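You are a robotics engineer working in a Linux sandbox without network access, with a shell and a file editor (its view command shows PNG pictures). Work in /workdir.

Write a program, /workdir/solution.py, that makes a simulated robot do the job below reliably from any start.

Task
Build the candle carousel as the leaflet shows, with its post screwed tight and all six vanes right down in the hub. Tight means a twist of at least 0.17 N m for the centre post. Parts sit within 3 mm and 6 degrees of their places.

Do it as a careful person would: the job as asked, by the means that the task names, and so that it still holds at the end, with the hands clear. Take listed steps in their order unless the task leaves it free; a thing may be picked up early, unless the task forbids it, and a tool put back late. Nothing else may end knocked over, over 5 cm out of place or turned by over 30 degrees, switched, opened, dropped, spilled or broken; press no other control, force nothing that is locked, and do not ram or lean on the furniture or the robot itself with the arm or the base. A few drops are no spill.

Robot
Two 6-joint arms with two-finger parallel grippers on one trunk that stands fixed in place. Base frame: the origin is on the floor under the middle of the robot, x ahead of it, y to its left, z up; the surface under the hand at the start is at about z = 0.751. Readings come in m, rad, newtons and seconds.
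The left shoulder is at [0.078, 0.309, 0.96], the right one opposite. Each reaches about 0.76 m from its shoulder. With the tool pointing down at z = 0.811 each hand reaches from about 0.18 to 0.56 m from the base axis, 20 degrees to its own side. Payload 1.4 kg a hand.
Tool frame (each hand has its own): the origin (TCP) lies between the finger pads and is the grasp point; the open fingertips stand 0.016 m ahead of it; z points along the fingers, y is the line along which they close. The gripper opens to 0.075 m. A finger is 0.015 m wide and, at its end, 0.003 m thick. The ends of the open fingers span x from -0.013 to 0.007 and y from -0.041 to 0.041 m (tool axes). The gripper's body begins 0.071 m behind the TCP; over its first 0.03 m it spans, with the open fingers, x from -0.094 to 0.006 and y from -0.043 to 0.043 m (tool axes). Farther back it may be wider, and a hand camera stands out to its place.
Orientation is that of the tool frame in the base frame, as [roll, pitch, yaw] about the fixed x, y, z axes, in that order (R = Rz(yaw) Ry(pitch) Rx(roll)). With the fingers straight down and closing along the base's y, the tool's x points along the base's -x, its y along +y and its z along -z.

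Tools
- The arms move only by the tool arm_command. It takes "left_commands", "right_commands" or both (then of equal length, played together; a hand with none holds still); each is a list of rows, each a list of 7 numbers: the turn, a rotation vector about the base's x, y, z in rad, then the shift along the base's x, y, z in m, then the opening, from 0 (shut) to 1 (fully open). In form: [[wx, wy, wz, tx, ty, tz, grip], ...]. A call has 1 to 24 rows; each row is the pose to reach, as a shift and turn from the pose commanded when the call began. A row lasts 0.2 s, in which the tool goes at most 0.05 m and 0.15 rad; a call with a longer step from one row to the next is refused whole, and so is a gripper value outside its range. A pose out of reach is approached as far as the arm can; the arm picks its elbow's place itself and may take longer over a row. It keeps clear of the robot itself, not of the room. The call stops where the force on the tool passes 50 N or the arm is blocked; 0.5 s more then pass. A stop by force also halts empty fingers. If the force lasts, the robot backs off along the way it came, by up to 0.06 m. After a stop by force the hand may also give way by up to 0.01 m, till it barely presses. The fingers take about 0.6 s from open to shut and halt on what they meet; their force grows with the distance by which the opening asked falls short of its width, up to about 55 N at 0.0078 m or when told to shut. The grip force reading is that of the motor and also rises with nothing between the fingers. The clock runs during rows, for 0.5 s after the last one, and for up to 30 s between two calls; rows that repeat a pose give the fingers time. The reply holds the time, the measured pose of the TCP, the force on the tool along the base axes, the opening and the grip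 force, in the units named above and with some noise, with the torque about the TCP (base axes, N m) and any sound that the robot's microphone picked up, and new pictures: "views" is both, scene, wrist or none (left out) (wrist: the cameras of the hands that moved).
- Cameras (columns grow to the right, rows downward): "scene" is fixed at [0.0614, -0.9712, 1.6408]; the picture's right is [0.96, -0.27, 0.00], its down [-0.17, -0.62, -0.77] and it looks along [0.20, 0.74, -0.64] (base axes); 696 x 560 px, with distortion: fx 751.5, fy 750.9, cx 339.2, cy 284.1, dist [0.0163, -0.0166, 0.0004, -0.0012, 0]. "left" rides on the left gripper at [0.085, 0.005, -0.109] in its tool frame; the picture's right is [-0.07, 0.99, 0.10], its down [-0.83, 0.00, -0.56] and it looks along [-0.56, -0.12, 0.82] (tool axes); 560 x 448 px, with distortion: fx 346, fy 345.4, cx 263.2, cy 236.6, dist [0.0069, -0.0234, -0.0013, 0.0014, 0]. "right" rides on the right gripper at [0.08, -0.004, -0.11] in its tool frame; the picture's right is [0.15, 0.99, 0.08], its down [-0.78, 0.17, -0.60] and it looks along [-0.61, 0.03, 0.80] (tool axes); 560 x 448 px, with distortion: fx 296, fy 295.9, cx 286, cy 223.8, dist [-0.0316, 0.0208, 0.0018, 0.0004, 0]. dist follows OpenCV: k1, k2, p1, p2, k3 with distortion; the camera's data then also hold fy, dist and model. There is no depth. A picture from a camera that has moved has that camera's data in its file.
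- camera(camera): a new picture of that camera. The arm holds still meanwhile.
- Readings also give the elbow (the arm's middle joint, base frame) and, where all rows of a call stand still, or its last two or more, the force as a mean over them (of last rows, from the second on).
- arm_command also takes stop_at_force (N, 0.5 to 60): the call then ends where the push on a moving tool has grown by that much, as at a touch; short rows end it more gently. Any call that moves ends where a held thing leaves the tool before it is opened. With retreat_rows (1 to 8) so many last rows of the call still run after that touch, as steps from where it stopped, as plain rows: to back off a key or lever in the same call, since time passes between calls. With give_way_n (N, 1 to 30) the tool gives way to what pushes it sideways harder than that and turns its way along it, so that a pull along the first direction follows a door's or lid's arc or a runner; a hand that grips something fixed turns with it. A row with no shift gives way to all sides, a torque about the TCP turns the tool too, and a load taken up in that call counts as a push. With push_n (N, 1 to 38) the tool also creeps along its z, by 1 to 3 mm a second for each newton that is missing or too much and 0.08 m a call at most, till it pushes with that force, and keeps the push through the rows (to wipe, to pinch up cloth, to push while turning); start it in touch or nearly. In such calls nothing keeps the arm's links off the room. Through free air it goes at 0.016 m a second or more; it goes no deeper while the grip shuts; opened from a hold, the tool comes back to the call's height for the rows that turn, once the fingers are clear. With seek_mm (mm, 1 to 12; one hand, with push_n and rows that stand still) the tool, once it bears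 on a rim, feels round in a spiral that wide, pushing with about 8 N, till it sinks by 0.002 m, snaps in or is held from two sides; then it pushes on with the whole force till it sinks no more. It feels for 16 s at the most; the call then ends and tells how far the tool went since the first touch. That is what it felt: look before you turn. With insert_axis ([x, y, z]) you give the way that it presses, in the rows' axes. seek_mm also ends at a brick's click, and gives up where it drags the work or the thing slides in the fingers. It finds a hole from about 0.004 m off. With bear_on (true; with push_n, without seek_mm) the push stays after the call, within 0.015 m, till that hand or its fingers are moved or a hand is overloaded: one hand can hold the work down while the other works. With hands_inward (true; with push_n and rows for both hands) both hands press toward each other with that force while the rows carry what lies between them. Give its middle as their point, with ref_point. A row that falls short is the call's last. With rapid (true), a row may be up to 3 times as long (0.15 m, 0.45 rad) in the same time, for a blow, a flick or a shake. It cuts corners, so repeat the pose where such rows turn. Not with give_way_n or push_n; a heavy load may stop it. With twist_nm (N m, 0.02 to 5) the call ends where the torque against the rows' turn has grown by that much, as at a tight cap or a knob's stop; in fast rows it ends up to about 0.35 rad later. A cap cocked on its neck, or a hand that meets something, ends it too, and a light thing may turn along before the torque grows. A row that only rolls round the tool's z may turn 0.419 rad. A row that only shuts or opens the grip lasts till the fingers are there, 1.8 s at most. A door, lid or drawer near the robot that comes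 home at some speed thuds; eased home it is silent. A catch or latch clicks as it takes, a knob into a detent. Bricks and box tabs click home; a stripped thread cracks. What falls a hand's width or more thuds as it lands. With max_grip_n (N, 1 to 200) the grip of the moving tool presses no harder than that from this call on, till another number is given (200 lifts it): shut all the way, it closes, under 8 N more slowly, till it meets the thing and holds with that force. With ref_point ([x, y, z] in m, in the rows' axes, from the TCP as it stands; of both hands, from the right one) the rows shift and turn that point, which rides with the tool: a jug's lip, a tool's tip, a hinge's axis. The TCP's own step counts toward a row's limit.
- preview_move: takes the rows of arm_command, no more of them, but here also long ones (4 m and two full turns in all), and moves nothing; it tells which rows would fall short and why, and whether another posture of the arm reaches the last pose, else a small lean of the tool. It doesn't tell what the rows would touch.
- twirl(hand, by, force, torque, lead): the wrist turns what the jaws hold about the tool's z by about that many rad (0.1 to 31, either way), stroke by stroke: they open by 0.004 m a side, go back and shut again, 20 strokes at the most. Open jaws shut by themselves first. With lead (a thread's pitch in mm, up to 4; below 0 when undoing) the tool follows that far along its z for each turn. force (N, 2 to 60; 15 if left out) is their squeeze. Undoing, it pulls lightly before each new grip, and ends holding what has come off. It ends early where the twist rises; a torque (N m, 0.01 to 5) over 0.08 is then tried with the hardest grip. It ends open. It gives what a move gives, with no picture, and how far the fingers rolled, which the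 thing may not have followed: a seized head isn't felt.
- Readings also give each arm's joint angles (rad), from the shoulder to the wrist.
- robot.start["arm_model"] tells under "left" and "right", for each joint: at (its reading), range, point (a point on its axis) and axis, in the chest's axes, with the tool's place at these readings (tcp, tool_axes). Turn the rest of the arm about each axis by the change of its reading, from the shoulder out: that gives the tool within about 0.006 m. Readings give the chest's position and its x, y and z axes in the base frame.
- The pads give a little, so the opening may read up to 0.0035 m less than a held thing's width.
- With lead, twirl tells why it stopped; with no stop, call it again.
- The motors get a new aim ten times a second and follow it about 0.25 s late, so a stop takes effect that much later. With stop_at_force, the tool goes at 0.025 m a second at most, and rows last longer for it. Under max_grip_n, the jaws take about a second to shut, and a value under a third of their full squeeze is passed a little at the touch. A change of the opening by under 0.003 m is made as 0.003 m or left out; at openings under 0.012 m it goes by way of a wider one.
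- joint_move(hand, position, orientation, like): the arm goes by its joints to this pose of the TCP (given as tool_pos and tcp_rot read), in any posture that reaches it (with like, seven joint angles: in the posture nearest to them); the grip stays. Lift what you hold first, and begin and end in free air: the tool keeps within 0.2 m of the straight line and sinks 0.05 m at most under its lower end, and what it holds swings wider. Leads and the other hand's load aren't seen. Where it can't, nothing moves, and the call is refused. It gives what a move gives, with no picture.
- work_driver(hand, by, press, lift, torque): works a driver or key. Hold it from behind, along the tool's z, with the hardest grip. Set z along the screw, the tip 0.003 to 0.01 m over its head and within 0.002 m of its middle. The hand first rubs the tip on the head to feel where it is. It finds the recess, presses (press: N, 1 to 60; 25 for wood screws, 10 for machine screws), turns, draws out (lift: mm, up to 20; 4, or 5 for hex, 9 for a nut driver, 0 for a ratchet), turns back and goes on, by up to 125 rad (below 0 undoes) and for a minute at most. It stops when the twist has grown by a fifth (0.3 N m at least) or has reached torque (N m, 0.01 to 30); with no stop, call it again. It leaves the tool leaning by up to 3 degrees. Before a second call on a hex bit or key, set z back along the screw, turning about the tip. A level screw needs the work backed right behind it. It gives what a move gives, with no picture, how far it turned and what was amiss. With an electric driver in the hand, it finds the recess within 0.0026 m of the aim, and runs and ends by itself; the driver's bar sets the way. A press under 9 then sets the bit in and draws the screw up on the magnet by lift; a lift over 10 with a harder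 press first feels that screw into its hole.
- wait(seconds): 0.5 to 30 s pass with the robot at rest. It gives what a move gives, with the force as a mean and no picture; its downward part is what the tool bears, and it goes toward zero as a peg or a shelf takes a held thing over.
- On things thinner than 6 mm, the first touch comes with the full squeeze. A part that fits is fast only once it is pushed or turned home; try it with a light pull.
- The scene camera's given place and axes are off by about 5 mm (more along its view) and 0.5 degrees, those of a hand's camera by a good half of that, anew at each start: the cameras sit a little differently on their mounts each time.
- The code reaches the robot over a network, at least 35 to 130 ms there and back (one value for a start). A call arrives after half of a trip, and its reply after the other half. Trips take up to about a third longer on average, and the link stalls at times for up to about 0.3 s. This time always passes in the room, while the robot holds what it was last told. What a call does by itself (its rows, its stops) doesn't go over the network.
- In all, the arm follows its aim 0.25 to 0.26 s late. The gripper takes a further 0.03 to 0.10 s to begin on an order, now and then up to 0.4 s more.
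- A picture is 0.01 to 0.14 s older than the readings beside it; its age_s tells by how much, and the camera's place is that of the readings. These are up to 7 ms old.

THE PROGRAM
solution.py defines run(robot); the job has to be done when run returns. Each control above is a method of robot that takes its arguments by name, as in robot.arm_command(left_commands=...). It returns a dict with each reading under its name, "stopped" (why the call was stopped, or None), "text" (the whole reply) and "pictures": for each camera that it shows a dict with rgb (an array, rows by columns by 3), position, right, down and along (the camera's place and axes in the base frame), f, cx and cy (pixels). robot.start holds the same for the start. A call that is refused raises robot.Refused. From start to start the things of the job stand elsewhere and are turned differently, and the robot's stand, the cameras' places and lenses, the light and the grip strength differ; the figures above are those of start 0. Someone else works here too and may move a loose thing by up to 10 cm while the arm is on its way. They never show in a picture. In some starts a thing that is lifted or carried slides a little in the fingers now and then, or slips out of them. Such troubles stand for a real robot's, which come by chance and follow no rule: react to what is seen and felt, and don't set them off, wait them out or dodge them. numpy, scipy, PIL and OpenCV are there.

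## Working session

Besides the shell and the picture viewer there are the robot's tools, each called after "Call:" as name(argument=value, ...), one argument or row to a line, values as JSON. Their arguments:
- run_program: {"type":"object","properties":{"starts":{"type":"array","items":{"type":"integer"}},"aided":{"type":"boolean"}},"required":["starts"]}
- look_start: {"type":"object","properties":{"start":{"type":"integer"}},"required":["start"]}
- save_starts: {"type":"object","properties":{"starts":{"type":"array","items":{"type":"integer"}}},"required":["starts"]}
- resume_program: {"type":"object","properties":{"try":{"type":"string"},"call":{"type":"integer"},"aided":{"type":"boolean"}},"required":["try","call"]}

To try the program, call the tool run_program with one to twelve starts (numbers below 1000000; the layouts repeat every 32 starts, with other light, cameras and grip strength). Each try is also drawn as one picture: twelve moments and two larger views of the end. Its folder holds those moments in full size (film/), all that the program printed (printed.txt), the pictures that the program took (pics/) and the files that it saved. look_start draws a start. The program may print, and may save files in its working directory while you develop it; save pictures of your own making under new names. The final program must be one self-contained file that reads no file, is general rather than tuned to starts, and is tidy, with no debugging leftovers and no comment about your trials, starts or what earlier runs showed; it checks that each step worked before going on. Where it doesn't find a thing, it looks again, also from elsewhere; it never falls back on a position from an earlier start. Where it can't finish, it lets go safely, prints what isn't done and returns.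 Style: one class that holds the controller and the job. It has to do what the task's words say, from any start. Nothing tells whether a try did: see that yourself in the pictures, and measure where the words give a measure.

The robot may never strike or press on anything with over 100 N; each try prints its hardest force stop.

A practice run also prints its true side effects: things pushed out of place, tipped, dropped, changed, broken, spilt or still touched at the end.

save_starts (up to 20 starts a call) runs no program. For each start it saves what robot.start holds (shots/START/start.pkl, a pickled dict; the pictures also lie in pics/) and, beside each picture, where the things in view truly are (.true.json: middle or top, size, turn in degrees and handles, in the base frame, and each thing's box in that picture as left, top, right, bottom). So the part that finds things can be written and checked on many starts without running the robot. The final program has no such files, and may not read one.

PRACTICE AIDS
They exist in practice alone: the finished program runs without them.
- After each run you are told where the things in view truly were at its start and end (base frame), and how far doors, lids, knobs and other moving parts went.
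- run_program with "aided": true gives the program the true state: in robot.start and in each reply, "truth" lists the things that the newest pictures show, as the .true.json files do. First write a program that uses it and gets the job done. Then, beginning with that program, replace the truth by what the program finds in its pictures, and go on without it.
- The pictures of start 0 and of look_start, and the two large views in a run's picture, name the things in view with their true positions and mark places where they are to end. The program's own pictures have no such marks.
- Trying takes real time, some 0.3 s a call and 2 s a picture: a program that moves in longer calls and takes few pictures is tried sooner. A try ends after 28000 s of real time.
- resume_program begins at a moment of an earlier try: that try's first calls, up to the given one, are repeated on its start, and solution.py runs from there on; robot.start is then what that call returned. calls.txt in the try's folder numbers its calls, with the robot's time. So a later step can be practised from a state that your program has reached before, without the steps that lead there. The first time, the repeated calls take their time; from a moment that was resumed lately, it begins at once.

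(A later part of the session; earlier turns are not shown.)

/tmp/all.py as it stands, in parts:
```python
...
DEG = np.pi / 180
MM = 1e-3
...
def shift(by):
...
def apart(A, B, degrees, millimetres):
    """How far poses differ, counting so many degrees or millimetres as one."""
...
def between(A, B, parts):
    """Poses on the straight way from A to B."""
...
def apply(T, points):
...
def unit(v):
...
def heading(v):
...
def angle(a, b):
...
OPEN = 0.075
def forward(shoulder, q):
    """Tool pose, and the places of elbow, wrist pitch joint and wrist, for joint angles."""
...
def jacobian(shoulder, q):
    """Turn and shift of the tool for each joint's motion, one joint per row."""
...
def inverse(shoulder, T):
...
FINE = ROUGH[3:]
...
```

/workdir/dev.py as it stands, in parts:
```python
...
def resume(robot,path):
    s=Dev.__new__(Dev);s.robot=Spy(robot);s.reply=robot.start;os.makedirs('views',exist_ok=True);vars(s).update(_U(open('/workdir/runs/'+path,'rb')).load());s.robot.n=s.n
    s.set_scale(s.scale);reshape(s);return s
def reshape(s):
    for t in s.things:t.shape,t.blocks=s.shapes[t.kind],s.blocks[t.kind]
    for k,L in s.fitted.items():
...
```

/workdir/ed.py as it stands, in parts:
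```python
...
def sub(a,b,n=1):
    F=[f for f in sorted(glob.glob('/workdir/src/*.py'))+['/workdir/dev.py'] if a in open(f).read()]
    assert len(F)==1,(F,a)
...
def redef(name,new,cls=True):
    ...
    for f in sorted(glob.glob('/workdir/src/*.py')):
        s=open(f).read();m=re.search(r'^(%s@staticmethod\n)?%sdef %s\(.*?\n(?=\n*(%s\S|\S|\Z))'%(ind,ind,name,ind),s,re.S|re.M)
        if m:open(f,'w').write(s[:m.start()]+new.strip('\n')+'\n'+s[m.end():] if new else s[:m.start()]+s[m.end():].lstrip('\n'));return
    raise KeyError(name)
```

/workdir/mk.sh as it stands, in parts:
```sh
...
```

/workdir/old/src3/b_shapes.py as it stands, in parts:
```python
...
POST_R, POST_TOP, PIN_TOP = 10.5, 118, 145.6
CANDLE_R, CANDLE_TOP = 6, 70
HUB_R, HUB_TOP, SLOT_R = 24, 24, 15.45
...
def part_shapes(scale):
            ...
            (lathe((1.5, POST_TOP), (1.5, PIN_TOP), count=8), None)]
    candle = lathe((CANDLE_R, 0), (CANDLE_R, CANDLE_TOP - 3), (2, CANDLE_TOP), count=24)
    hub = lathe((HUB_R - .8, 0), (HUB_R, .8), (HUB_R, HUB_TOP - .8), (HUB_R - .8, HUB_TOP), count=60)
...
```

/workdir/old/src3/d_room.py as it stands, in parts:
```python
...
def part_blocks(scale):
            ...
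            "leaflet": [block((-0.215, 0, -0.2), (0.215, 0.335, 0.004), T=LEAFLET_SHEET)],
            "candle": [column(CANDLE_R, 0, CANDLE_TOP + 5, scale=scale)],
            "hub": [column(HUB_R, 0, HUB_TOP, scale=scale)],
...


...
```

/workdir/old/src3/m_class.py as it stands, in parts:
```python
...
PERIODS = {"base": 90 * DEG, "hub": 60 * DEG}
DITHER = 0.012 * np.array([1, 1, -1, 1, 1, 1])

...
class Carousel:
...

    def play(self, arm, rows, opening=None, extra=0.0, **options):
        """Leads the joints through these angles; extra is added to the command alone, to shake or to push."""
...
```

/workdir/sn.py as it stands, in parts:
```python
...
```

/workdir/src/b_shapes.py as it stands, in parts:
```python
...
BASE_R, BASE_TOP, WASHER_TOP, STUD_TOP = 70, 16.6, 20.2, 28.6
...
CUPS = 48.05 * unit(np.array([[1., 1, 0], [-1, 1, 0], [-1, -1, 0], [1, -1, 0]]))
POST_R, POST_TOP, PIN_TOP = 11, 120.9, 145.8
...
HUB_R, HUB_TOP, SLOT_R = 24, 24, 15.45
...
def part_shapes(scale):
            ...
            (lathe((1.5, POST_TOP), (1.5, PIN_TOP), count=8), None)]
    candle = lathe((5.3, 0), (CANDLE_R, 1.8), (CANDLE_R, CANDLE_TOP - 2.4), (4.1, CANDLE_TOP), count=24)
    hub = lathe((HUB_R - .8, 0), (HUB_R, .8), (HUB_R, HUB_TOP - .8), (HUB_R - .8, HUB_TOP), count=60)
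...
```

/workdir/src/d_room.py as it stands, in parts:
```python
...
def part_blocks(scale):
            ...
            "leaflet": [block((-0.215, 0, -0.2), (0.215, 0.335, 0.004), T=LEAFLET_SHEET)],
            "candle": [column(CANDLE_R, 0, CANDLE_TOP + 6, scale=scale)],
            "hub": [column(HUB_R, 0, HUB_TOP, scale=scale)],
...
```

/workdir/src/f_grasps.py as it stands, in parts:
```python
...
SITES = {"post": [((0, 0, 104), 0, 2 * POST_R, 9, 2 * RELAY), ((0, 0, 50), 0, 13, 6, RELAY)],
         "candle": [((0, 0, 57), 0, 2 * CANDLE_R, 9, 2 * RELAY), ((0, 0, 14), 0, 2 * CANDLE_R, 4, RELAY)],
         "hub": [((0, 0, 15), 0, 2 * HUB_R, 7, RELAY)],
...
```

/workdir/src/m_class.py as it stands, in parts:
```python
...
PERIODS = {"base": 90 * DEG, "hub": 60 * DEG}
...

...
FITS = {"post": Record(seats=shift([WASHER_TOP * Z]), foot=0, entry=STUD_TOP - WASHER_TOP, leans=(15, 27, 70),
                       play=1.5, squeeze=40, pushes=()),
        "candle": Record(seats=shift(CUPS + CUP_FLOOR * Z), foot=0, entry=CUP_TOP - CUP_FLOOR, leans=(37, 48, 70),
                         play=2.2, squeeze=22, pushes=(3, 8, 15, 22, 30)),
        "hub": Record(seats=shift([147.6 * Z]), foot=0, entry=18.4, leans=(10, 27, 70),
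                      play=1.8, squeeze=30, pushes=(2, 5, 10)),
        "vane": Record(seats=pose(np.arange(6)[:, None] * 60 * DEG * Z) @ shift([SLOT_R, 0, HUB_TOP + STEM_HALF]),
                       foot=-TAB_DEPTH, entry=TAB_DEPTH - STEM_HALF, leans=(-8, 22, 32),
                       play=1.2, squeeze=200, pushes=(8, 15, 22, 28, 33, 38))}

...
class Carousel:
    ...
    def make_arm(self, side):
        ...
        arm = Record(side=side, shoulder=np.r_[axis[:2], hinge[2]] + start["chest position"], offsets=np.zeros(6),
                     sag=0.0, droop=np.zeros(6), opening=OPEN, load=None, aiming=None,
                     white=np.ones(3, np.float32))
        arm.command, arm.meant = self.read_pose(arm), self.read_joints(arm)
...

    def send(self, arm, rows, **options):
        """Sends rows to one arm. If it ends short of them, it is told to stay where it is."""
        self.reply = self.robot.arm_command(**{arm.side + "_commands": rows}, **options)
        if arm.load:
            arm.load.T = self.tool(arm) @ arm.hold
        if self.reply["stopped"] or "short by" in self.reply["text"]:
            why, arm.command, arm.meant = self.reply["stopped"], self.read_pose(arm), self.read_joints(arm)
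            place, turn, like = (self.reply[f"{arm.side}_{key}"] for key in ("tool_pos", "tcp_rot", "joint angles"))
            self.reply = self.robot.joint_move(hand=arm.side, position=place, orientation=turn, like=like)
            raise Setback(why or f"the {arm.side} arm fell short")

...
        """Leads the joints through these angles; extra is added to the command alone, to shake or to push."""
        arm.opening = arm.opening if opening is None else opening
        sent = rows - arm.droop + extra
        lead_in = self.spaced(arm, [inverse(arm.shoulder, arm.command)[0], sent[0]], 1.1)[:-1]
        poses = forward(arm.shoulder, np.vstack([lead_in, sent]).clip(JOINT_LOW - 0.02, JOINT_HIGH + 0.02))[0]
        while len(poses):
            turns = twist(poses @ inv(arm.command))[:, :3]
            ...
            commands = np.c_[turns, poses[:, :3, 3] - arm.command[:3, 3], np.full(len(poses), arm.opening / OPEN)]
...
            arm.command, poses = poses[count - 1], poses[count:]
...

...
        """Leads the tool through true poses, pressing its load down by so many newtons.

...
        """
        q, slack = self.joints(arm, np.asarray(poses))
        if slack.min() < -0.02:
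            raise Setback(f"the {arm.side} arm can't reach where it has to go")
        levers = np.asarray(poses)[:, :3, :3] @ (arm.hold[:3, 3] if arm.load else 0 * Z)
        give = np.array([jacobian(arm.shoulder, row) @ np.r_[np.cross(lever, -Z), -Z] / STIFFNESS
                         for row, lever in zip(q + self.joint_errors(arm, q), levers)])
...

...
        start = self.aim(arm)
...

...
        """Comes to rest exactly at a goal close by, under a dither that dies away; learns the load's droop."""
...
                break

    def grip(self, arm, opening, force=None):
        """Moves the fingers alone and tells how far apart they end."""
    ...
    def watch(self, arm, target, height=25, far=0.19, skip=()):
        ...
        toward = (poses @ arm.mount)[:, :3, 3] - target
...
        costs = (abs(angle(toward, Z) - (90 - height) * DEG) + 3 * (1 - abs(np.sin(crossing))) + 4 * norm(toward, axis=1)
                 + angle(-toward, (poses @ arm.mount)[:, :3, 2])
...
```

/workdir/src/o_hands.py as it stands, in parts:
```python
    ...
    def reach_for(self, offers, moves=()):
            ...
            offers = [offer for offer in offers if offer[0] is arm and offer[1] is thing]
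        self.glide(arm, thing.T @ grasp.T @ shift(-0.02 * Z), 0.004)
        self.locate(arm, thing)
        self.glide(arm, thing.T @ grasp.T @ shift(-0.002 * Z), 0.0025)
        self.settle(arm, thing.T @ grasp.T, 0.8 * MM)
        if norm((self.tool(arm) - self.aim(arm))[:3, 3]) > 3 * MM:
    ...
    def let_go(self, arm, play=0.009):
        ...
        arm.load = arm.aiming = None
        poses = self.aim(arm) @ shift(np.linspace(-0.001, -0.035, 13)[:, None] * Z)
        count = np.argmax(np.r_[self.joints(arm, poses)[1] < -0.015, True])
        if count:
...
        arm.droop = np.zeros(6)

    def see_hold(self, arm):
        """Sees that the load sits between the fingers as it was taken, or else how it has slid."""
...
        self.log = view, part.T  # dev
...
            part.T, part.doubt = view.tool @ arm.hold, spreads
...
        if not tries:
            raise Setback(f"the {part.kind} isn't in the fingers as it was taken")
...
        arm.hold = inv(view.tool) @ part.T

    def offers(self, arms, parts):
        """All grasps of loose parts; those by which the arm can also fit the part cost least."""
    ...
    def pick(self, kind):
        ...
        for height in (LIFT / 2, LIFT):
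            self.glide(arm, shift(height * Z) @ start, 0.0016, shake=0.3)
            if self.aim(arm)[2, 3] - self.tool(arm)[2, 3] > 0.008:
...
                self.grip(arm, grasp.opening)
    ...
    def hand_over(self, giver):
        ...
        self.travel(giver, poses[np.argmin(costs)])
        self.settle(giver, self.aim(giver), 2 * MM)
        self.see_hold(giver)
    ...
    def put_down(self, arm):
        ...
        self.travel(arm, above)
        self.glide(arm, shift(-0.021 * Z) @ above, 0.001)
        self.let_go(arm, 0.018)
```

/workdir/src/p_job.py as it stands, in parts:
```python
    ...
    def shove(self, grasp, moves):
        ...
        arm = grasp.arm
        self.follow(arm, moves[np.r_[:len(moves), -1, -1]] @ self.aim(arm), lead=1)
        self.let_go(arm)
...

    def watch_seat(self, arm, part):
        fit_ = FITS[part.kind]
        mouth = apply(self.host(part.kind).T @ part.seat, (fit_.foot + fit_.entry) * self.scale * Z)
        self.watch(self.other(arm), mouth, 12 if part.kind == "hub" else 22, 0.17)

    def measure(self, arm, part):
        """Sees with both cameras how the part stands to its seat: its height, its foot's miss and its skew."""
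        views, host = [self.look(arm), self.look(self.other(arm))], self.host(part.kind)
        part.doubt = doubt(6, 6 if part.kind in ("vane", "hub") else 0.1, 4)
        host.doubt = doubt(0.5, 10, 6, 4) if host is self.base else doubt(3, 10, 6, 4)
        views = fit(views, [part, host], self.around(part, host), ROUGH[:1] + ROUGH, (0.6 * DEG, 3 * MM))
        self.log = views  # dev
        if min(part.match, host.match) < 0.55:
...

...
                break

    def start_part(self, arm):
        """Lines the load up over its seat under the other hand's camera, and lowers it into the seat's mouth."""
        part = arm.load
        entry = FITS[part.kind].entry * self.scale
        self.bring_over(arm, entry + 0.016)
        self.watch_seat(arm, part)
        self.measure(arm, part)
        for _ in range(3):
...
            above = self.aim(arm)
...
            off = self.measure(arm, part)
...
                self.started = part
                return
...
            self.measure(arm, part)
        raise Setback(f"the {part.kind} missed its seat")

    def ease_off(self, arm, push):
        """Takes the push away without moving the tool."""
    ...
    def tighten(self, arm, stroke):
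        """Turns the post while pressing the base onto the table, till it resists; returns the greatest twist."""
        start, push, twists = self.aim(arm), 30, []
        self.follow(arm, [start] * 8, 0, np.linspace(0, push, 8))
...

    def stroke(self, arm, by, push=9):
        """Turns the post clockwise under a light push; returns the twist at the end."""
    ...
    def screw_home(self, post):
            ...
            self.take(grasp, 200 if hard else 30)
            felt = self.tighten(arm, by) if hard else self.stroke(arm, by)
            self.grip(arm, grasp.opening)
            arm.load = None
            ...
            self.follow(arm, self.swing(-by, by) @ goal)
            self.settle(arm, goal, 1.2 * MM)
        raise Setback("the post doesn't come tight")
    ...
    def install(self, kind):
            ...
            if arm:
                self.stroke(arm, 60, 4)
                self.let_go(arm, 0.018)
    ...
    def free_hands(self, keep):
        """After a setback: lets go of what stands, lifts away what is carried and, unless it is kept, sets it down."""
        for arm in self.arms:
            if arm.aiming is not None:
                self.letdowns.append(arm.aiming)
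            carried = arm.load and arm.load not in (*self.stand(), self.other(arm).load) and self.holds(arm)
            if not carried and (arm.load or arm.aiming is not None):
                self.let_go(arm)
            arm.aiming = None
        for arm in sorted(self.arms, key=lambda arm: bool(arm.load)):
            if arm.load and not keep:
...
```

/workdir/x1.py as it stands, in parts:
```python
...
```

```bash
cd /workdir && cat > /tmp/e.py <<'E'
import sys;sys.path.insert(0,'/workdir')
from ed import *
sub("CANDLE_R, CANDLE_TOP = 6, 70","CANDLE_R, CANDLE_TOP = 5.82, 68.8")
sub("lathe((CANDLE_R, 0), (CANDLE_R, CANDLE_TOP - 3), (2, CANDLE_TOP), count=24)","lathe((5.3, 0), (CANDLE_R, 1.8), (CANDLE_R, CANDLE_TOP - 2.4), (4.1, CANDLE_TOP), count=24)")
sub("column(CANDLE_R, 0, CANDLE_TOP + 5,","column(CANDLE_R, 0, CANDLE_TOP + 6,")
sub('"candle": [((0, 0, 58)','"candle": [((0, 0, 57)')
sub("seats=shift(CUPS + BASE_TOP * Z), foot=0, entry=CUP_TOP - BASE_TOP,","seats=shift(CUPS + CUP_FLOOR * Z), foot=0, entry=CUP_TOP - CUP_FLOOR,")
sub("CUP_TOP, CUP_R, CUP_BORE = 31.25, 9.7, 7.2","CUP_FLOOR, CUP_TOP, CUP_R, CUP_BORE = 17.6, 31.25, 9.7, 7.2")
sub("DITHER = 0.012 * np.array([1, 1, -1, 1, 1, 1])","FRICTION_LAG = np.array([2.9, 5.4, 5, 4.6, 4.4, 4.6]) * 1e-3\nDITHER = np.array([7, 12.5, -12, 11, 10, 10]) * 1e-3")
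sub("squeeze=40, pushes=())","play=1.5, squeeze=40, pushes=())")
sub("squeeze=22,","play=2.2, squeeze=22,")
sub("squeeze=30, pushes","play=1.8, squeeze=30, pushes")
sub("squeeze=200,","play=1.2, squeeze=200,")
redef('follow','''
    def follow(self, arm, poses, shake=0.0, press=0.0, lead=0.0):
        """Leads the tool through true poses, pressing its load down by so many newtons.

        Against the joints' friction, shake dithers them and lead aims ahead of each by its lag.
        """
        q, slack = self.joints(arm, np.asarray(poses))
        if slack.min() < -0.02:
            raise Setback(f"the {arm.side} arm can't reach where it has to go")
        levers = np.asarray(poses)[:, :3, :3] @ (arm.hold[:3, 3] if arm.load else 0 * Z)
        give = np.array([jacobian(arm.shoulder, row) @ np.r_[np.cross(lever, -Z), -Z] / STIFFNESS
                         for row, lever in zip(q + self.joint_errors(arm, q), levers)])
        ahead = lead * FRICTION_LAG * np.tanh(8 * unit(np.diff(q, axis=0, prepend=[arm.meant])))
        dither = ((-1.0) ** np.arange(len(q)) * shake)[:, None] * DITHER
        self.play(arm, q, extra=ahead + dither + np.reshape(press, (-1, 1)) * give)
''')
redef('glide','''
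    def glide(self, arm, goal, pace, shake=0.0):
        """Goes straight to the goal, by pace metres a row."""
        start = self.aim(arm)
        count = int(apart(start, goal, 8 * pace / DEG, pace / MM)) + 1
        self.follow(arm, between(start, goal, np.arange(1, count + 1) / count), shake, lead=1 - shake / 2)
''')
redef('settle','''
    def settle(self, arm, goal, within):
        """Comes to rest exactly at a goal close by, under a dither that dies away; learns the load's droop."""
        parts, point = np.arange(1, 16), arm.hold[:3, 3] if arm.load else 0 * Z
        for gain in (0.8, 0.6, 0.4, 0.4):
            self.follow(arm, between(self.aim(arm), goal, (parts / 3).clip(0, 1)), (1.1 - parts / 15) * (parts < 14))
            arm.droop = (arm.droop + gain * (self.read_joints(arm) - arm.meant)).clip(-0.02, 0.02)
            if norm((apply(self.tool(arm), point) - apply(goal, point)) * [1, 1, 0.5]) < within:
                break
''')
sub("def play(self, arm, rows, opening=None, extra=0.0, **options):","def play(self, arm, rows, opening=None, extra=0.0):")
sub("self.send(arm, commands[:count].tolist(), **options)","self.send(arm, commands[:count].tolist())")
sub("shift(-0.02 * Z), 0.005, 1, shake=0.6)","shift(-0.02 * Z), 0.004)")
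sub("shift(-0.003 * Z), 0.003, shake=0.6)","shift(-0.002 * Z), 0.0025)")
sub("thing.T @ grasp.T, 0.8 * MM, 12, 0.7)","thing.T @ grasp.T, 0.8 * MM)")
sub("start, 0.0016, shake=0.5)","start, 0.0016, shake=0.3)")
sub("self.glide(arm, start, 0.002, shake=0.5)","self.glide(arm, start, 0.002, shake=0.3)")
sub("self.aim(giver), 2 * MM, 10)","self.aim(giver), 2 * MM)")
sub("above, 0.001, 2, shake=0.4)","above, 0.001)")
sub("goal, 1.2 * MM, 8, 0.7)","goal, 1.2 * MM)")
sub("self.follow(arm, poses[:count], 0.4)","self.follow(arm, poses[:count], lead=1)")
sub("np.linspace(0, -0.035, 13)","np.linspace(-0.001, -0.035, 13)")
sub("@ self.aim(arm), 0.3)","@ self.aim(arm), lead=1)")
sub("crossing = angle(toward, (self.aim(other) @ other.mount)[:3, 3] - target)","crossing = heading(toward) - heading((self.aim(other) @ other.mount)[:3, 3] - target)")
sub("2 * (1 - np.sin(crossing))","3 * (1 - abs(np.sin(crossing)))")
redef('see_hold','''
    def see_hold(self, arm):
        """Sees that the load sits between the fingers as it was taken, or else how it has slid."""
        view, part, tries = self.look(arm), arm.load, []
        self.log = view, part.T  # dev
        for spreads, passes, bonus in ((doubt(0.5, 0.5, 0.5), FINE, 0.15), (doubt(10, 5, 4), ROUGH[:1] + ROUGH, 0)):
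            part.T, part.doubt = view.tool @ arm.hold, spreads
            if self.holds(arm) and self.refine([view], part, passes):
                tries.append((part.match + bonus, part.T))
        if not tries:
            raise Setback(f"the {part.kind} isn't in the fingers as it was taken")
        part.T = max(tries, key=lambda t: t[0])[1]
        arm.hold = inv(view.tool) @ part.T
''')
redef('start_part','''
    def line_up(self, arm, height):
        """Brings the load exactly over its seat, at this height."""
        for above in (0.004, 0, 0, 0, 0):
            self.settle(arm, self.over_seat(arm, height + above), (2 if above else 0.5) * MM)
            off = self.measure(arm, arm.load)
            if not above and off.miss < 0.4 * FITS[arm.load.kind].play * MM and off.skew < 1.5 * DEG:
                break

    def start_part(self, arm):
        """Lines the load up over its seat under the other hand's camera, and lowers it into the seat's mouth."""
        part = arm.load
        entry = FITS[part.kind].entry * self.scale
        self.bring_over(arm, entry + 0.016)
        self.watch_seat(arm, part)
        self.measure(arm, part)
        for _ in range(3):
            self.line_up(arm, entry + 0.003)
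            above = self.aim(arm)
            self.glide(arm, self.over_seat(arm, entry - 0.005), 0.0005)
            off = self.measure(arm, part)
            if off.miss < FITS[part.kind].play * MM and off.height < entry + 1 * MM:
                self.started = part
                return
            self.glide(arm, shift(0.008 * Z) @ above, 0.001)
            self.measure(arm, part)
        raise Setback(f"the {part.kind} missed its seat")
''')
E
python3 /tmp/e.py && ./mk.sh x1.py
```

```text
(no output)
```

Call:
resume_program(
  try="026_start0",
  call=615,
  aided=true,
)

```text
start 0: the program ran to its end; ended at 1474 s after 278 calls; force stops 0; side effects: carousel vane is still touched; picture: runs/029_start0/film.png
truly, at the start (base frame, m): carousel base middle [0.431, -0.03, 0.769], turned -178.0 degrees; thin red candle middle [0.345, -0.229, 0.808], turned 84.0 degrees; thin red candle middle [0.347, -0.281, 0.808], turned -5.0 degrees; thin red candle middle [0.349, -0.332, 0.808], turned -32.0 degrees; thin red candle middle [0.351, -0.384, 0.808], turned 1.0 degrees; vane hub middle [0.448, -0.176, 0.776], turned 145.0 degrees; wooden vane middle [0.27, 0.297, 0.764], turned -68.0 degrees; wooden vane middle [0.405, 0.321, 0.785], turned -86.0 degrees; wooden vane middle [0.542, 0.326, 0.764], turned 5.0 degrees; wooden vane middle [0.327, 0.183, 0.785], turned -86.0 degrees; wooden vane middle [0.415, 0.189, 0.785], turned -86.0 degrees; wooden vane middle [0.502, 0.196, 0.785], turned -86.0 degrees; centre post middle [0.493, -0.36, 0.844], turned -51.0 degrees; vane board middle [0.41, 0.253, 0.768], turned -86.0 degrees; carousel post board middle [0.435, -0.303, 0.766], turned -88.0 degrees; black bag middle [0.079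, 0.782, 0.95], its own corners [[-0.045, 0.581, 0.949], [0.218, 0.592, 0.952], [0.202, 0.991, 0.949], [-0.061, 0.98, 0.949]], 100% lying open
truly, at the end (base frame, m): carousel base middle [0.36, -0.021, 0.769], turned 166.0 degrees; thin red candle middle [0.387, -0.068, 0.812], turned -134.0 degrees; thin red candle middle [0.314, -0.049, 0.813], turned 108.0 degrees; thin red candle middle [0.333, 0.025, 0.812], turned -8.0 degrees; thin red candle middle [0.406, 0.005, 0.812], turned -166.0 degrees; vane hub middle [0.36, -0.022, 0.93], turned 163.0 degrees; wooden vane middle [0.405, 0.321, 0.785], turned -86.0 degrees; wooden vane middle [0.542, 0.326, 0.764], turned 5.0 degrees; wooden vane middle [0.327, 0.183, 0.785], turned -86.0 degrees; wooden vane middle [0.418, -0.039, 0.94], turned -16.0 degrees; wooden vane middle [0.502, 0.196, 0.785], turned -86.0 degrees; centre post middle [0.36, -0.021, 0.856], turned -118.0 degrees; carousel post board middle [0.436, -0.303, 0.766], turned -88.0 degrees; carousel leaflet middle [0.686, -0.064, 0.884], turned -87.0 degrees; vane board middle [0.41, 0.253, 0.768], turned -86.0 degrees; mould half middle [0.682, 0.246, 0.805], turned 11.0 degrees
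```

```bash
cd /workdir && ./lg | cut -c1-130
```

```text
== 029_start0
#615 t950 CHECKPOINT install candle
#617 t953  locate candle (0.5 1.0 -0.0)d (0.8 0.3 1.9)mm m0.97 err(7 9 -2) tilt 0/0
#619 t955  locate candle (-0.6 0.5 0.1)d (-0.3 -1.2 -0.1)mm m0.94 err(6 9 -3) tilt 1/0
#622 t965 grasp right candle cost 1.8 final w13 lean 45 slack 0.65 lag(-0.3 -0.6 -0.8) F(0 0 0) w30.5
#626 t973  held (-0.4 -0.4 0.0)d (0.2 -0.0 -0.1)mm m0.99 lag(0.3 0.6 0.2) F(-0 0 0) w12.6
#626 t973 seat 3 cost 0.6
#629 t979  held (0.1 0.2 -0.0)d (-0.1 0.2 -0.0)mm m0.75 lag(1.1 0.8 4.8) F(-1 1 1) w12.6
#630 t979  locate base (0.3 -0.2 1.7)d (2.6 -0.7 -0.4)mm m0.83 err(1 10 -2) tilt 0/0
#634 t988   meas candle h36.8 (-0.5 2.9) (0.1 -0.9) m0.88 0.81 lag(1.1 0.8 4.8) F(0 -0 -0) w12.6 B(360 -21) 166 0
#637 t992   meas candle h23.4 (0.5 -1.6) (-0.4 0.5) m0.89 0.78 lag(1.0 0.5 1.2) F(1 0 0) w12.6 B(360 -21) 166 0
#642 t1004   meas candle h18.0 (-0.2 0.3) (0.3 -0.2) m0.90 0.77 lag(-0.2 0.0 -0.1) F(0 0 0) w12.6 B(360 -21) 166 0
#645 t1008   meas candle h10.9 (-0.1 0.4) (0.2 -0.1) m0.88 0.77 lag(-0.3 0.1 0.6) F(1 -1 3) w12.6 B(360 -21) 166 0
#648 t1010   meas candle h10.7 (-0.2 0.4) (0.4 -0.3) m0.91 0.77 lag(-0.3 0.1 0.6) F(-0 0 1) w12.6 B(360 -21) 166 0
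#651 t1015   meas candle h-0.2 (-0.3 0.1) (-0.4 0.5) m0.85 0.77 lag(-0.8 -0.4 0.3) F(-1 1 2) w12.6 B(360 -21) 166 0
#656 t1022   meas candle h0.3 (-0.6 0.4) (0.0 -0.0) m0.92 0.78 lag(0.1 -0.2 -0.1) F(-0 -1 0) w23.5 B(360 -21) 166 0
#658 t1032 CHECKPOINT install candle
#660 t1035  locate candle (0.1 0.7 0.2)d (1.0 1.9 4.0)mm m0.96 err(8 8 -3) tilt 1/0
#662 t1037  locate candle (-0.1 -0.0 -0.5)d (0.3 -0.8 -0.0)mm m0.94 err(8 8 -3) tilt 1/0
#665 t1046 grasp right candle cost 1.8 final w13 lean 45 slack 0.69 lag(-0.1 0.2 0.3) F(-0 -0 1) w30.5
#669 t1055  held (-0.2 -0.2 -0.0)d (-0.7 0.3 -0.0)mm m0.98 lag(0.8 1.4 -0.3) F(1 1 -1) w12.6
#669 t1055 seat 2 cost 0.6
#671 t1059  held (0.0 -0.0 -0.0)d (-0.0 0.1 -0.1)mm m0.95 lag(2.7 -0.6 3.0) F(1 0 0) w12.6
#672 t1059  locate base (-0.1 0.0 0.4)d (-1.7 1.8 0.4)mm m0.91 err(-0 12 -1) tilt 0/0
#675 t1064   meas candle h32.9 (1.0 -4.0) (-0.6 -0.1) m0.89 0.86 lag(1.5 -0.9 1.7) F(1 -0 0) w12.6 B(360 -21) 166 0
#678 t1068   meas candle h22.0 (0.1 0.3) (-0.2 0.1) m0.93 0.87 lag(0.6 -0.7 0.1) F(-0 0 -1) w12.6 B(360 -21) 166 0
#682 t1075   meas candle h17.9 (-0.3 0.6) (0.1 -0.3) m0.98 0.87 lag(-0.1 -0.2 -0.2) F(1 0 0) w12.6 B(360 -21) 166 0
#685 t1079   meas candle h10.9 (-0.2 0.5) (0.0 -0.4) m0.95 0.85 lag(0.3 -0.4 0.6) F(-1 -0 3) w12.6 B(360 -21) 166 0
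#688 t1082   meas candle h10.9 (-0.2 0.5) (0.1 -0.4) m0.94 0.85 lag(0.3 -0.4 0.6) F(-0 -0 2) w12.6 B(360 -21) 166 0
#691 t1087   meas candle h0.1 (-0.1 0.2) (0.1 -0.5) m0.94 0.83 lag(-0.4 -0.5 0.5) F(-1 -0 3) w12.6 B(360 -21) 166 0
#696 t1094   meas candle h0.8 (-0.1 0.2) (0.1 -0.5) m0.90 0.83 lag(0.2 0.4 0.9) F(0 1 -0) w23.5 B(360 -21) 166 0
#698 t1101 CHECKPOINT install candle
#700 t1104  locate candle (0.1 -1.0 0.1)d (1.9 2.3 2.5)mm m0.97 err(10 7 -3) tilt 1/0
#702 t1106  locate candle (-0.8 1.1 -0.4)d (0.0 -1.4 -0.1)mm m0.96 err(9 6 -3) tilt 1/0
#705 t1115 grasp right candle cost 1.8 final w13 lean 45 slack 0.59 lag(0.3 0.5 -0.6) F(1 0 -1) w30.5
#709 t1124  held (-0.1 -0.2 0.0)d (-1.3 0.4 -0.0)mm m0.97 lag(0.7 0.6 0.6) F(0 -1 -1) w12.3
#709 t1124 seat 1 cost 1.3
#711 t1130  held (0.1 -0.0 -0.0)d (-0.6 -0.2 0.0)mm m0.99 lag(1.3 -0.6 1.3) F(1 -0 -0) w12.3
#712 t1130  locate base (-0.3 0.3 0.3)d (-0.1 0.0 0.3)mm m0.87 err(1 11 -1) tilt 0/0
#715 t1134   meas candle h32.8 (-0.9 -0.1) (0.1 -0.8) m0.95 0.82 lag(1.3 -0.7 1.2) F(-1 -0 -0) w12.3 B(360 -21) 166 0
#718 t1138   meas candle h22.6 (-1.0 1.1) (-0.0 -0.1) m0.96 0.80 lag(0.7 0.7 0.2) F(0 -0 -1) w12.3 B(360 -21) 166 0
#724 t1153   meas candle h18.8 (0.3 0.1) (0.0 0.0) m0.91 0.80 lag(0.3 -0.2 0.3) F(-0 -1 -0) w12.3 B(360 -21) 166 0
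#727 t1157   meas candle h10.9 (0.0 0.0) (0.5 0.0) m0.91 0.80 lag(-0.2 -0.3 0.7) F(-0 -0 1) w12.3 B(360 -21) 166 0
#730 t1160   meas candle h10.9 (0.1 0.1) (0.4 -0.0) m0.91 0.80 lag(-0.2 -0.3 0.7) F(-0 1 1) w12.3 B(360 -21) 166 0
#733 t1165   meas candle h-1.1 (-0.1 0.1) (0.3 0.0) m0.91 0.76 lag(-0.5 -0.2 -0.6) F(0 1 2) w12.3 B(360 -21) 166 0
#738 t1172   meas candle h-0.5 (-0.0 0.0) (0.2 0.2) m0.94 0.78 lag(0.8 -1.0 -1.3) F(-1 -1 0) w22.4 B(360 -21) 166 0
#740 t1182 CHECKPOINT install candle
#742 t1184  locate candle (-0.5 -0.4 -0.0)d (2.3 0.6 2.1)mm m0.97 err(11 7 -3) tilt 1/0
#744 t1186  locate candle (-0.1 -0.1 0.2)d (-0.5 -0.9 0.4)mm m0.98 err(10 8 -3) tilt 1/0
#746 t1192 grasp right candle cost 1.8 final w13 lean 45 slack 0.68 lag(0.5 0.5 0.4) F(-0 -1 -1) w31.4
#750 t1202  held (-0.7 -0.1 -0.0)d (-0.1 -0.4 -0.0)mm m1.00 lag(1.5 1.2 0.7) F(-0 0 0) w12.6
#750 t1202 seat 0 cost 1.4
#753 t1210  held (0.1 0.0 -0.0)d (-0.0 0.2 -0.2)mm m0.89 lag(2.7 0.8 5.0) F(-2 -1 -0) w12.6
#754 t1210  locate base (0.6 -0.3 -0.2)d (-0.1 2.0 -0.5)mm m0.81 err(1 12 -1) tilt 0/0
#757 t1215   meas candle h37.2 (-2.5 -3.9) (1.7 0.6) m0.81 0.79 lag(2.9 0.7 5.1) F(0 -0 -1) w12.6 B(360 -21) 166 0
#761 t1223   meas candle h19.6 (0.7 0.4) (-0.3 -0.5) m0.88 0.77 lag(0.3 -0.2 -2.2) F(0 0 -0) w12.6 B(360 -21) 166 0
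#767 t1238   meas candle h20.0 (0.8 -0.2) (0.0 0.0) m0.86 0.78 lag(0.5 0.4 1.3) F(-0 -0 0) w12.6 B(360 -21) 166 0
#770 t1242   meas candle h12.1 (0.4 -0.2) (0.1 -0.0) m0.86 0.78 lag(0.5 0.6 2.1) F(0 0 1) w12.6 B(360 -21) 166 0
#773 t1245   meas candle h12.1 (0.4 -0.2) (0.1 -0.1) m0.88 0.77 lag(0.5 0.6 2.1) F(-1 -1 -0) w12.6 B(360 -21) 166 0
#776 t1250   meas candle h-1.3 (-1.0 -0.1) (0.8 0.0) m0.93 0.79 lag(0.1 -0.3 -0.6) F(0 -0 2) w12.6 B(360 -21) 166 0
#781 t1257   meas candle h-0.1 (-0.4 -0.2) (0.1 0.1) m0.93 0.78 lag(-0.7 0.8 -0.1) F(-1 0 1) w23.5 B(360 -21) 166 0
#783 t1267 CHECKPOINT install hub
#785 t1270  locate hub (-0.0 0.1 -0.1)d (-4.0 1.8 -0.3)mm m0.96 err(5 14 -3) tilt 0/0
#787 t1272  locate hub (0.1 0.2 0.2)d (-0.5 -0.1 0.3)mm m0.92 err(5 15 -3) tilt 0/0
#792 t1289 grasp right hub cost 1.6 final w53 lean 30 slack 0.78 lag(-0.3 0.0 -0.0) F(-0 0 0) w71.4
#796 t1297  held (-0.2 0.1 -0.1)d (-0.7 -0.3 0.3)mm m0.91 lag(-1.5 -0.0 -2.6) F(-1 0 -1) w52.6
#796 t1297 seat 0 cost 0.6
#798 t1300  held (-0.2 -0.4 -1.5)d (-0.2 -0.1 0.1)mm m0.87 lag(0.6 -1.5 -2.5) F(1 0 1) w52.6
#799 t1300  locate base (-0.0 -0.1 0.2)d (-0.2 2.5 -0.5)mm m0.93 err(2 12 -2) tilt 0/0
#802 t1305   meas hub h33.6 (0.4 -4.9) (0.5 0.4) m0.81 0.93 lag(0.4 -1.4 -3.2) F(-0 0 -0) w52.6 B(360 -21) 166 0
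#805 t1309   meas hub h25.6 (-0.2 -0.9) (0.1 0.2) m0.81 0.93 lag(0.2 -0.8 -1.8) F(-0 -0 0) w52.6 B(360 -21) 166 0
#811 t1324   meas hub h24.4 (-1.3 0.8) (0.1 -0.0) m0.79 0.92 lag(-0.6 0.7 1.0) F(-0 -0 0) w52.6 B(360 -21) 166 0
#816 t1335   meas hub h22.7 (0.0 0.1) (0.0 -0.1) m0.76 0.93 lag(0.0 -0.1 -0.8) F(-0 0 -1) w52.6 B(360 -21) 166 0
#819 t1340   meas hub h15.8 (-0.2 -0.1) (0.1 -0.0) m0.76 0.93 lag(0.0 -0.2 0.2) F(1 0 -0) w52.6 B(360 -21) 166 0
#822 t1342   meas hub h15.9 (-0.2 -0.1) (0.2 0.0) m0.77 0.92 lag(0.0 -0.2 0.2) F(-0 -0 -0) w52.6 B(360 -21) 166 0
#825 t1347   meas hub h0.8 (-0.3 -0.3) (0.1 -0.1) m0.81 0.94 lag(-1.0 -1.1 1.3) F(0 0 3) w52.6 B(360 -21) 166 0
#828 t1352   meas hub h0.8 (-0.2 -0.3) (-0.0 -0.1) m0.82 0.94 lag(-0.2 -1.0 1.0) F(-0 1 6) w52.6 B(360 -21) 166 0
#833 t1360   meas hub h0.6 (-0.2 0.0) (0.1 -0.2) m0.86 0.94 lag(0.5 0.9 1.0) F(0 0 -0) w62.7 B(360 -21) 166 0
#835 t1368 CHECKPOINT install vane
#837 t1372  locate vane (0.4 -0.1 0.1)d (0.5 3.4 2.1)mm m0.79 err(-10 18 -1) tilt 2/2 dyaw 2
#839 t1374  locate vane (-0.1 0.0 -0.7)d (6.2 0.2 -3.3)mm m0.74 err(-9 12 -4) tilt 2/2 dyaw 1
#842 t1384 grasp left vane cost 2.1 final w4 lean 23 slack 0.73 lag(0.5 0.0 -0.0) F(-1 -0 -0) w22.1
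#846 t1392  held (0.5 0.0 0.5)d (-0.2 -0.2 -0.1)mm m0.92 lag(0.3 1.3 -1.0) F(0 -0 -1) w3.1
#846 t1392 seat 0 cost 1.7
#848 t1395  held (-0.4 0.0 -0.2)d (-0.1 0.1 -0.2)mm m0.99 lag(0.6 -0.6 -5.1) F(1 -1 0) w3.1
#849 t1395  locate hub (-0.4 0.5 -0.0)d (0.6 1.5 0.4)mm m0.86 err(4 13 -2) tilt 1/0
#852 t1399   meas vane h28.7 (-1.0 -1.7) (0.2 -1.1 -1.0) m0.81 0.88 lag(0.6 -0.6 -5.1) F(1 -2 -0) w3.1 B(360 -21) 166 0 P165
#855 t1402   meas vane h25.1 (-0.6 -0.3) (-0.1 0.1 -0.1) m0.79 0.88 lag(-0.7 -0.1 -1.2) F(-2 2 -2) w3.1 B(360 -21) 166 0 P165
#861 t1417   meas vane h20.9 (0.1 -0.7) (0.0 0.2 -0.1) m0.78 0.87 lag(-0.3 -0.5 -0.8) F(-0 0 0) w3.1 B(360 -21) 166 0 P165
#867 t1432   meas vane h23.2 (0.7 0.9) (-0.0 -0.3 -0.0) m0.75 0.87 lag(1.1 0.9 2.3) F(2 -1 1) w3.1 B(360 -21) 166 0 P165
#873 t1447   meas vane h22.5 (0.5 0.3) (0.2 0.2 0.5) m0.80 0.85 lag(-0.1 -0.5 0.3) F(1 -1 -1) w3.1 B(360 -21) 166 0 P165
#876 t1450   meas vane h21.2 (-0.5 -0.2) (-0.1 -0.1 0.1) m0.79 0.88 lag(-0.3 0.1 -0.4) F(-0 -0 -1) w3.1 B(360 -21) 166 0 P165
#879 t1455   meas vane h19.3 (0.3 -0.1) (-2.3 -2.1 1.2) m0.84 0.84 lag(0.3 -0.4 4.7) F(-1 -0 0) w3.1 B(360 -21) 166 0 P164
#882 t1457   meas vane h19.3 (0.4 -0.1) (-2.3 -2.2 1.5) m0.85 0.84 lag(0.4 -0.3 4.7) F(-1 0 0) w3.1 B(360 -21) 166 0 P164
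#885 t1462   meas vane h18.2 (0.4 -0.1) (0.4 -3.2 0.2) m0.85 0.85 lag(-0.0 -0.5 16.5) F(-2 0 11) w3.1 B(360 -21) 166 0 P164
#888 t1467   meas vane h14.3 (0.6 -0.1) (-0.3 -2.4 0.3) m0.87 0.84 lag(-0.1 -0.3 14.2) F(-2 1 18) w3.1 B(360 -21) 166 0 P163
#891 t1472   meas vane h2.0 (-0.1 -0.2) (-0.0 -1.1 -0.2) m0.83 0.80 lag(-0.9 0.4 1.3) F(-1 -0 22) w3.1 B(360 -21) 166 0 P163
  !#892 arm_command left hand out of reach, approached as far as the arm can: row 5 (row 5: the arm would meet the other arm; shor
Setback: it found no way there; nothing moved.
#893 t1473    at install > push_home > follow > play > send > f > call > _answer
#893 t1473 CHECKPOINT setback
#893 t1473 END real 498 cpu 24 {'post': 1, 'candle': 4, 'hub': 1, 'vane': 0}
```

```bash
cd /workdir && export OMP_NUM_THREADS=1; grep '!#892' runs/029_start0/out.txt; tail -3 runs/029_start0/calls.txt | cut -c1-600; cat > /tmp/t2.py <<'E'
import sys;sys.path.insert(0,'/workdir')
from core import *
s,_,_=state('029',893);L,R=s.left,s.right;q=L.meant.copy();T=s.aim(L)
give=jacobian(L.shoulder,q)@np.r_[np.cross(T[:3,:3]@L.hold[:3,3],-Z),-Z]/STIFFNESS
print(q,give,tw(s.aim(R)))
for F in(0,8,15,22,24,28,38):
    L.meant=q+F*give;B=s.obstacles(R)[-12:]
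    print(F,mm(s.aim(L)[:3,3]-T[:3,3]),[mm(s.clearance(R,s.aim(R)[None],blocks=[b])[0]) for b in B[:6]])
E
python3 /tmp/t2.py; python3 sn.py 029 '08(37|39|46|75|76|78|79|84|85|87|88|90|91)' 5 0.7
```

```text
  !#892 arm_command left hand out of reach, approached as far as the arm can: row 5 (row 5: the arm would meet the other arm; short by 0.006 m and 0.017 rad)
890 1471.6 s camera
891 1471.7 s camera
892 1473.4 s arm_command
[-0.818  0.648  1.037  1.159  0.156 -0.534] [-0.     0.005  0.003  0.003  0.     0.   ] (-7.9 -144.2 -99.5)d (381.7 -94.3 974.9)mm
0 [0. 0. 0.] [40.0, 22.1, 15.9, 40.0, 40.0, 40.0]
8 [ -9.2   9.2 -26.4] [40.0, 24.1, 8.7, 40.0, 17.7, 40.0]
15 [-18.1  18.2 -48. ] [40.0, 25.7, 8.9, 40.0, -1.6, 40.0]
22 [-27.9  27.9 -68.1] [40.0, 40.0, 7.9, 40.0, -16.3, 24.7]
24 [-30.8  30.8 -73.6] [40.0, 40.0, 7.3, 40.0, -19.3, 20.3]
28 [-36.8  36.8 -84.2] [40.0, 40.0, 5.8, 40.0, -22.3, 10.5]
38 [ -52.6   52.6 -108.5] [40.0, 40.0, 0.4, 40.0, -21.2, -0.9]
```

View /workdir/v/a.png

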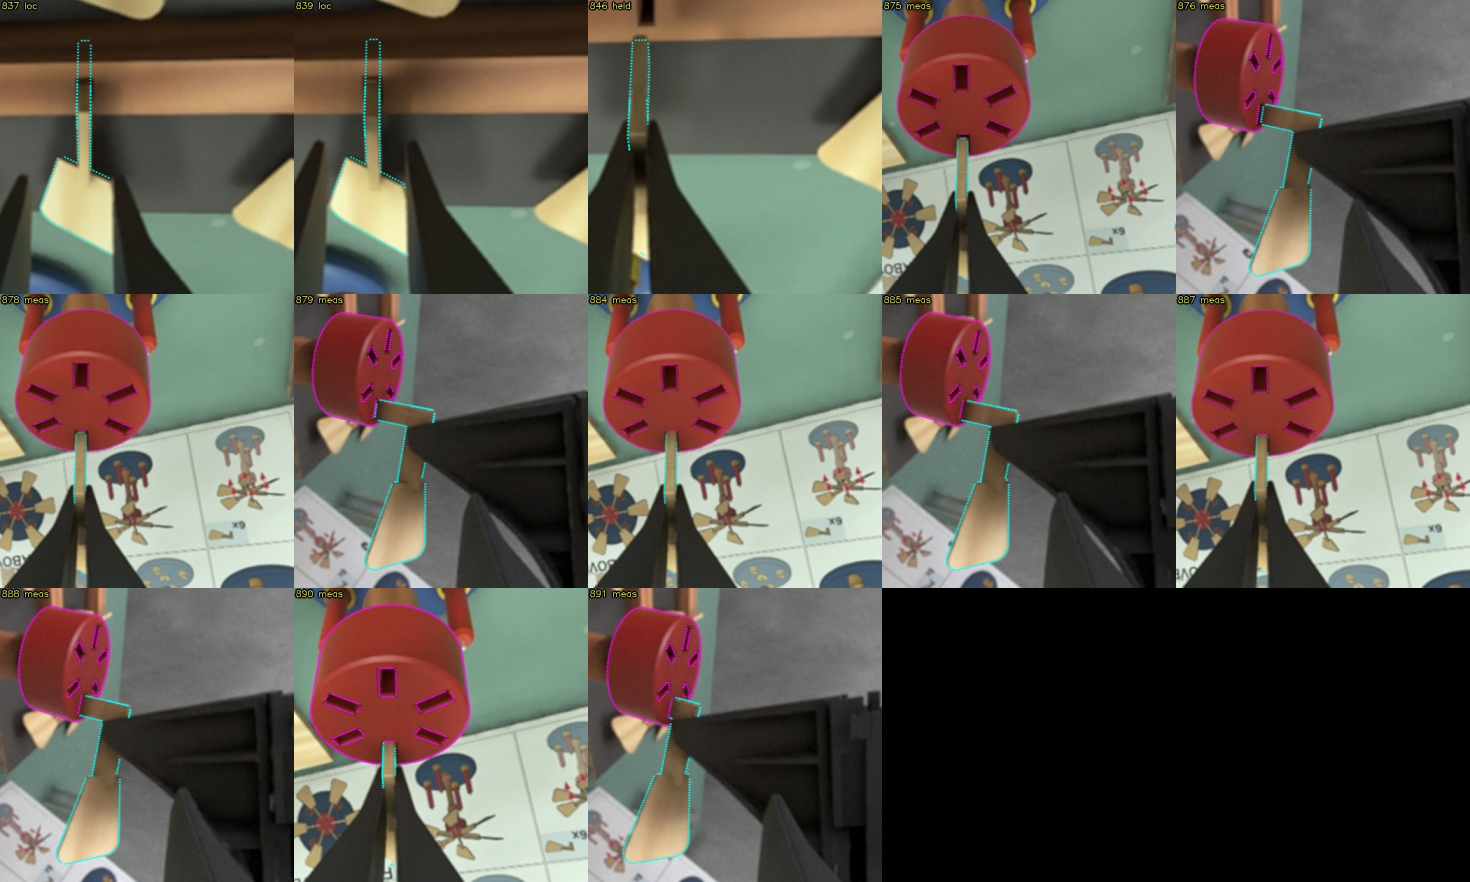

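```bash
cd /workdir && ls runs/029_start0/film
```

```text
00_946s.png
01_996s.png
02_1049s.png
03_1049s.png
04_1106s.png
05_1165s.png
06_1227s.png
07_1292s.png
08_1364s.png
09_1364s.png
10_1436s.png
11_1474s.png
```

```bash
cd /workdir && cat > /tmp/e.py <<'E'
import sys;sys.path.insert(0,'/workdir')
from ed import *
redef('send','''
    def send(self, arm, rows, **options):
        """Sends rows to one arm."""
        self.reply = self.robot.arm_command(**{arm.side + "_commands": rows}, **options)
        if arm.load:
            arm.load.T = self.tool(arm) @ arm.hold
        if self.reply["stopped"] or "short by" in self.reply["text"]:
            arm.astray, arm.meant = True, self.read_joints(arm)
            raise Setback(self.reply["stopped"] or f"the {arm.side} arm fell short")

    def steady(self, arm):
        """Tells an arm that ended short of its rows to stay where it is, so that its command is known again."""
        if arm.astray:
            arm.command, arm.meant = self.read_pose(arm), self.read_joints(arm)
            place, turn, like = (self.reply[f"{arm.side}_{key}"] for key in ("tool_pos", "tcp_rot", "joint angles"))
            self.reply = self.robot.joint_move(hand=arm.side, position=place, orientation=turn, like=like)
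            arm.astray = False
''')
sub("load=None, aiming=None,\n","load=None, aiming=None, astray=False,\n")
sub('''        for arm in self.arms:
            if arm.aiming is not None:
''','''        for arm in self.arms:
            try:
                self.steady(arm)
            except self.robot.Refused:
                self.park(self.other(arm))
                self.steady(arm)
            if arm.aiming is not None:
''')
sub('''        levers = np.asarray(poses)[:, :3, :3] @ (arm.hold[:3, 3] if arm.load else 0 * Z)
        give = np.array([jacobian(arm.shoulder, row) @ np.r_[np.cross(lever, -Z), -Z] / STIFFNESS
                         for row, lever in zip(q + self.joint_errors(arm, q), levers)])
''','')
sub("np.reshape(press, (-1, 1)) * give)","np.reshape(press, (-1, 1)) * self.give(arm, poses))")
sub('''    def follow(self''','''    @staticmethod
    def give(arm, poses):
        """How far the joints give, at each pose, for each newton with which the load is pressed down."""
        levers = np.asarray(poses)[:, :3, :3] @ (arm.hold[:3, 3] if arm.load else 0 * Z)
        return np.array([jacobian(arm.shoulder, q) @ np.r_[np.cross(lever, -Z), -Z] / STIFFNESS
                         for q, lever in zip(inverse(arm.shoulder, np.asarray(poses))[0], levers)])

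    def follow(self''')
sub("for gain in (0.8, 0.6, 0.4, 0.4):","for gain in (0.8, 0.5, 0.4, 0.3, 0.3, 0.3):")
sub("[1, 1, 0.5]) < within","[1, 1, 0.3]) < within")
redef('obstacles','''
    def arm_blocks(self, arm, T):
        """The arm as an obstacle, with its tool at T."""
        wide = self.width(arm) / 2
        hand = [block((-.03, -wide - .009, -.02), (.006, wide + .009, .016)),
                block((-.095, -wide - .028, -.092), (.008, wide + .028, -.02)),
                block((-.08, -.045, -.2), (0, .045, -.06)), block((0, -.025, -.145), (.115, .025, -.098))]
        places, radii = self.arm_balls(arm, inverse(arm.shoulder, T)[0][None], loaded=False)
        return placed(hand, T) + [column(r, p[2] - r, p[2] + r, p) for p, r in zip(places[0, -8:], radii[-8:] + 0.01)]

    def obstacles(self, arm, skip=()):
        blocks = [block((-1, -2, 0), (2, 2, self.table)), column(0.06, 0, 2, (-0.04, 0)),
                  block((-0.1, -0.48, 0), (0.155, 0.48, arm.shoulder[2] - 0.085)),
                  column(0.06, 0, arm.shoulder[2] + 0.1, arm.shoulder), *self.fences]
        for thing in self.things:
            if not any(thing is t for t in (arm.load, *skip)):
                blocks += placed(thing.blocks, thing.T)
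        return blocks + self.arm_blocks(self.other(arm), self.aim(self.other(arm)))
''')
redef('watch','''
    def watch(self, arm, target, height, sweep):
        """Takes this arm's camera to where it sees the target freely, across the other camera's line of sight.

        It looks down by about height degrees, and keeps clear of the other tool's sweep.
        """
        other = self.other(arm)
        poses = np.vstack([self.viewpoints(arm, target, [0.17, 0.21, 0.26, 0.32], range(0, 100, 12), gaze)
                           for gaze in (10, 22)])
        toward = (poses @ arm.mount)[:, :3, 3] - target
        crossing = heading(toward) - heading((self.aim(other) @ other.mount)[:3, 3] - target)
        costs = (abs(angle(toward, Z) - (90 - height) * DEG) + 3 * (1 - abs(np.sin(crossing)))
                 + 4 * norm(toward, axis=1) + angle(-toward, (poses @ arm.mount)[:, :3, 2])
                 + 0.5 * norm((self.joints(arm, poses)[0] - arm.meant) * LEVERS, axis=1))
        lines = target + unit(toward)[:, None] * np.arange(0.02, 0.2, 0.008)[:, None]
        costs += 100 * (0.008 - distance(self.obstacles(arm, [other.load])[1:], lines, 0.008).min(1))
        blocks = self.obstacles(arm) + [b for T in sweep for b in self.arm_blocks(other, T)]
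        self.travel(arm, self.choose(arm, poses, costs, 0.024, opening=OPEN, blocks=blocks), OPEN)
''')
redef('watch_seat','''
    def watch_seat(self, arm, part):
        """Has the other hand watch the seat, clear of where this one will go and of where it is told to go to push."""
        fit_, seat = FITS[part.kind], self.host(part.kind).T @ part.seat
        homes = (seat @ inv(part.T) @ self.aim(arm))[None]
        if part.kind == "post":
            homes = self.swing(90)[::3] @ self.aim(arm)
        q, give = inverse(arm.shoulder, homes)[0], self.give(arm, homes)
        sweep = forward(arm.shoulder, np.vstack(np.linspace(q, q + fit_.pushes[-1] * give, 3)))[0]
        mouth = apply(seat, (fit_.foot + fit_.entry) * self.scale * Z)
        self.watch(self.other(arm), mouth, 12 if part.kind == "hub" else 22, sweep)
''')
sub("squeeze=40, pushes=())","squeeze=40, pushes=(4, 9, 30))")
sub("start, push, twists = self.aim(arm), 30, []","start, push, twists = self.aim(arm), FITS[\"post\"].pushes[-1], []")
sub("def stroke(self, arm, by, push=9):","def stroke(self, arm, by, push):")
sub("self.stroke(arm, by)\n","self.stroke(arm, by, FITS[\"post\"].pushes[1])\n")
sub("self.stroke(arm, 60, 4)","self.stroke(arm, 60, FITS[kind].pushes[0])")
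sub("seats=shift([147.6 * Z]), foot=0, entry=18.4","seats=shift([148.2 * Z]), foot=0, entry=17.8")
sub("s.set_scale(s.scale);reshape(s);return s","s.set_scale(s.scale);reshape(s)\n    for a in s.arms:vars(a).setdefault('astray',False)\n    return s")
E
python3 /tmp/e.py && cat > x1.py <<'E'
def run(robot):
    go(robot,'029_start0/state_835.pkl',limit=1)
E
./mk.sh x1.py
```

```text
(no output)
```

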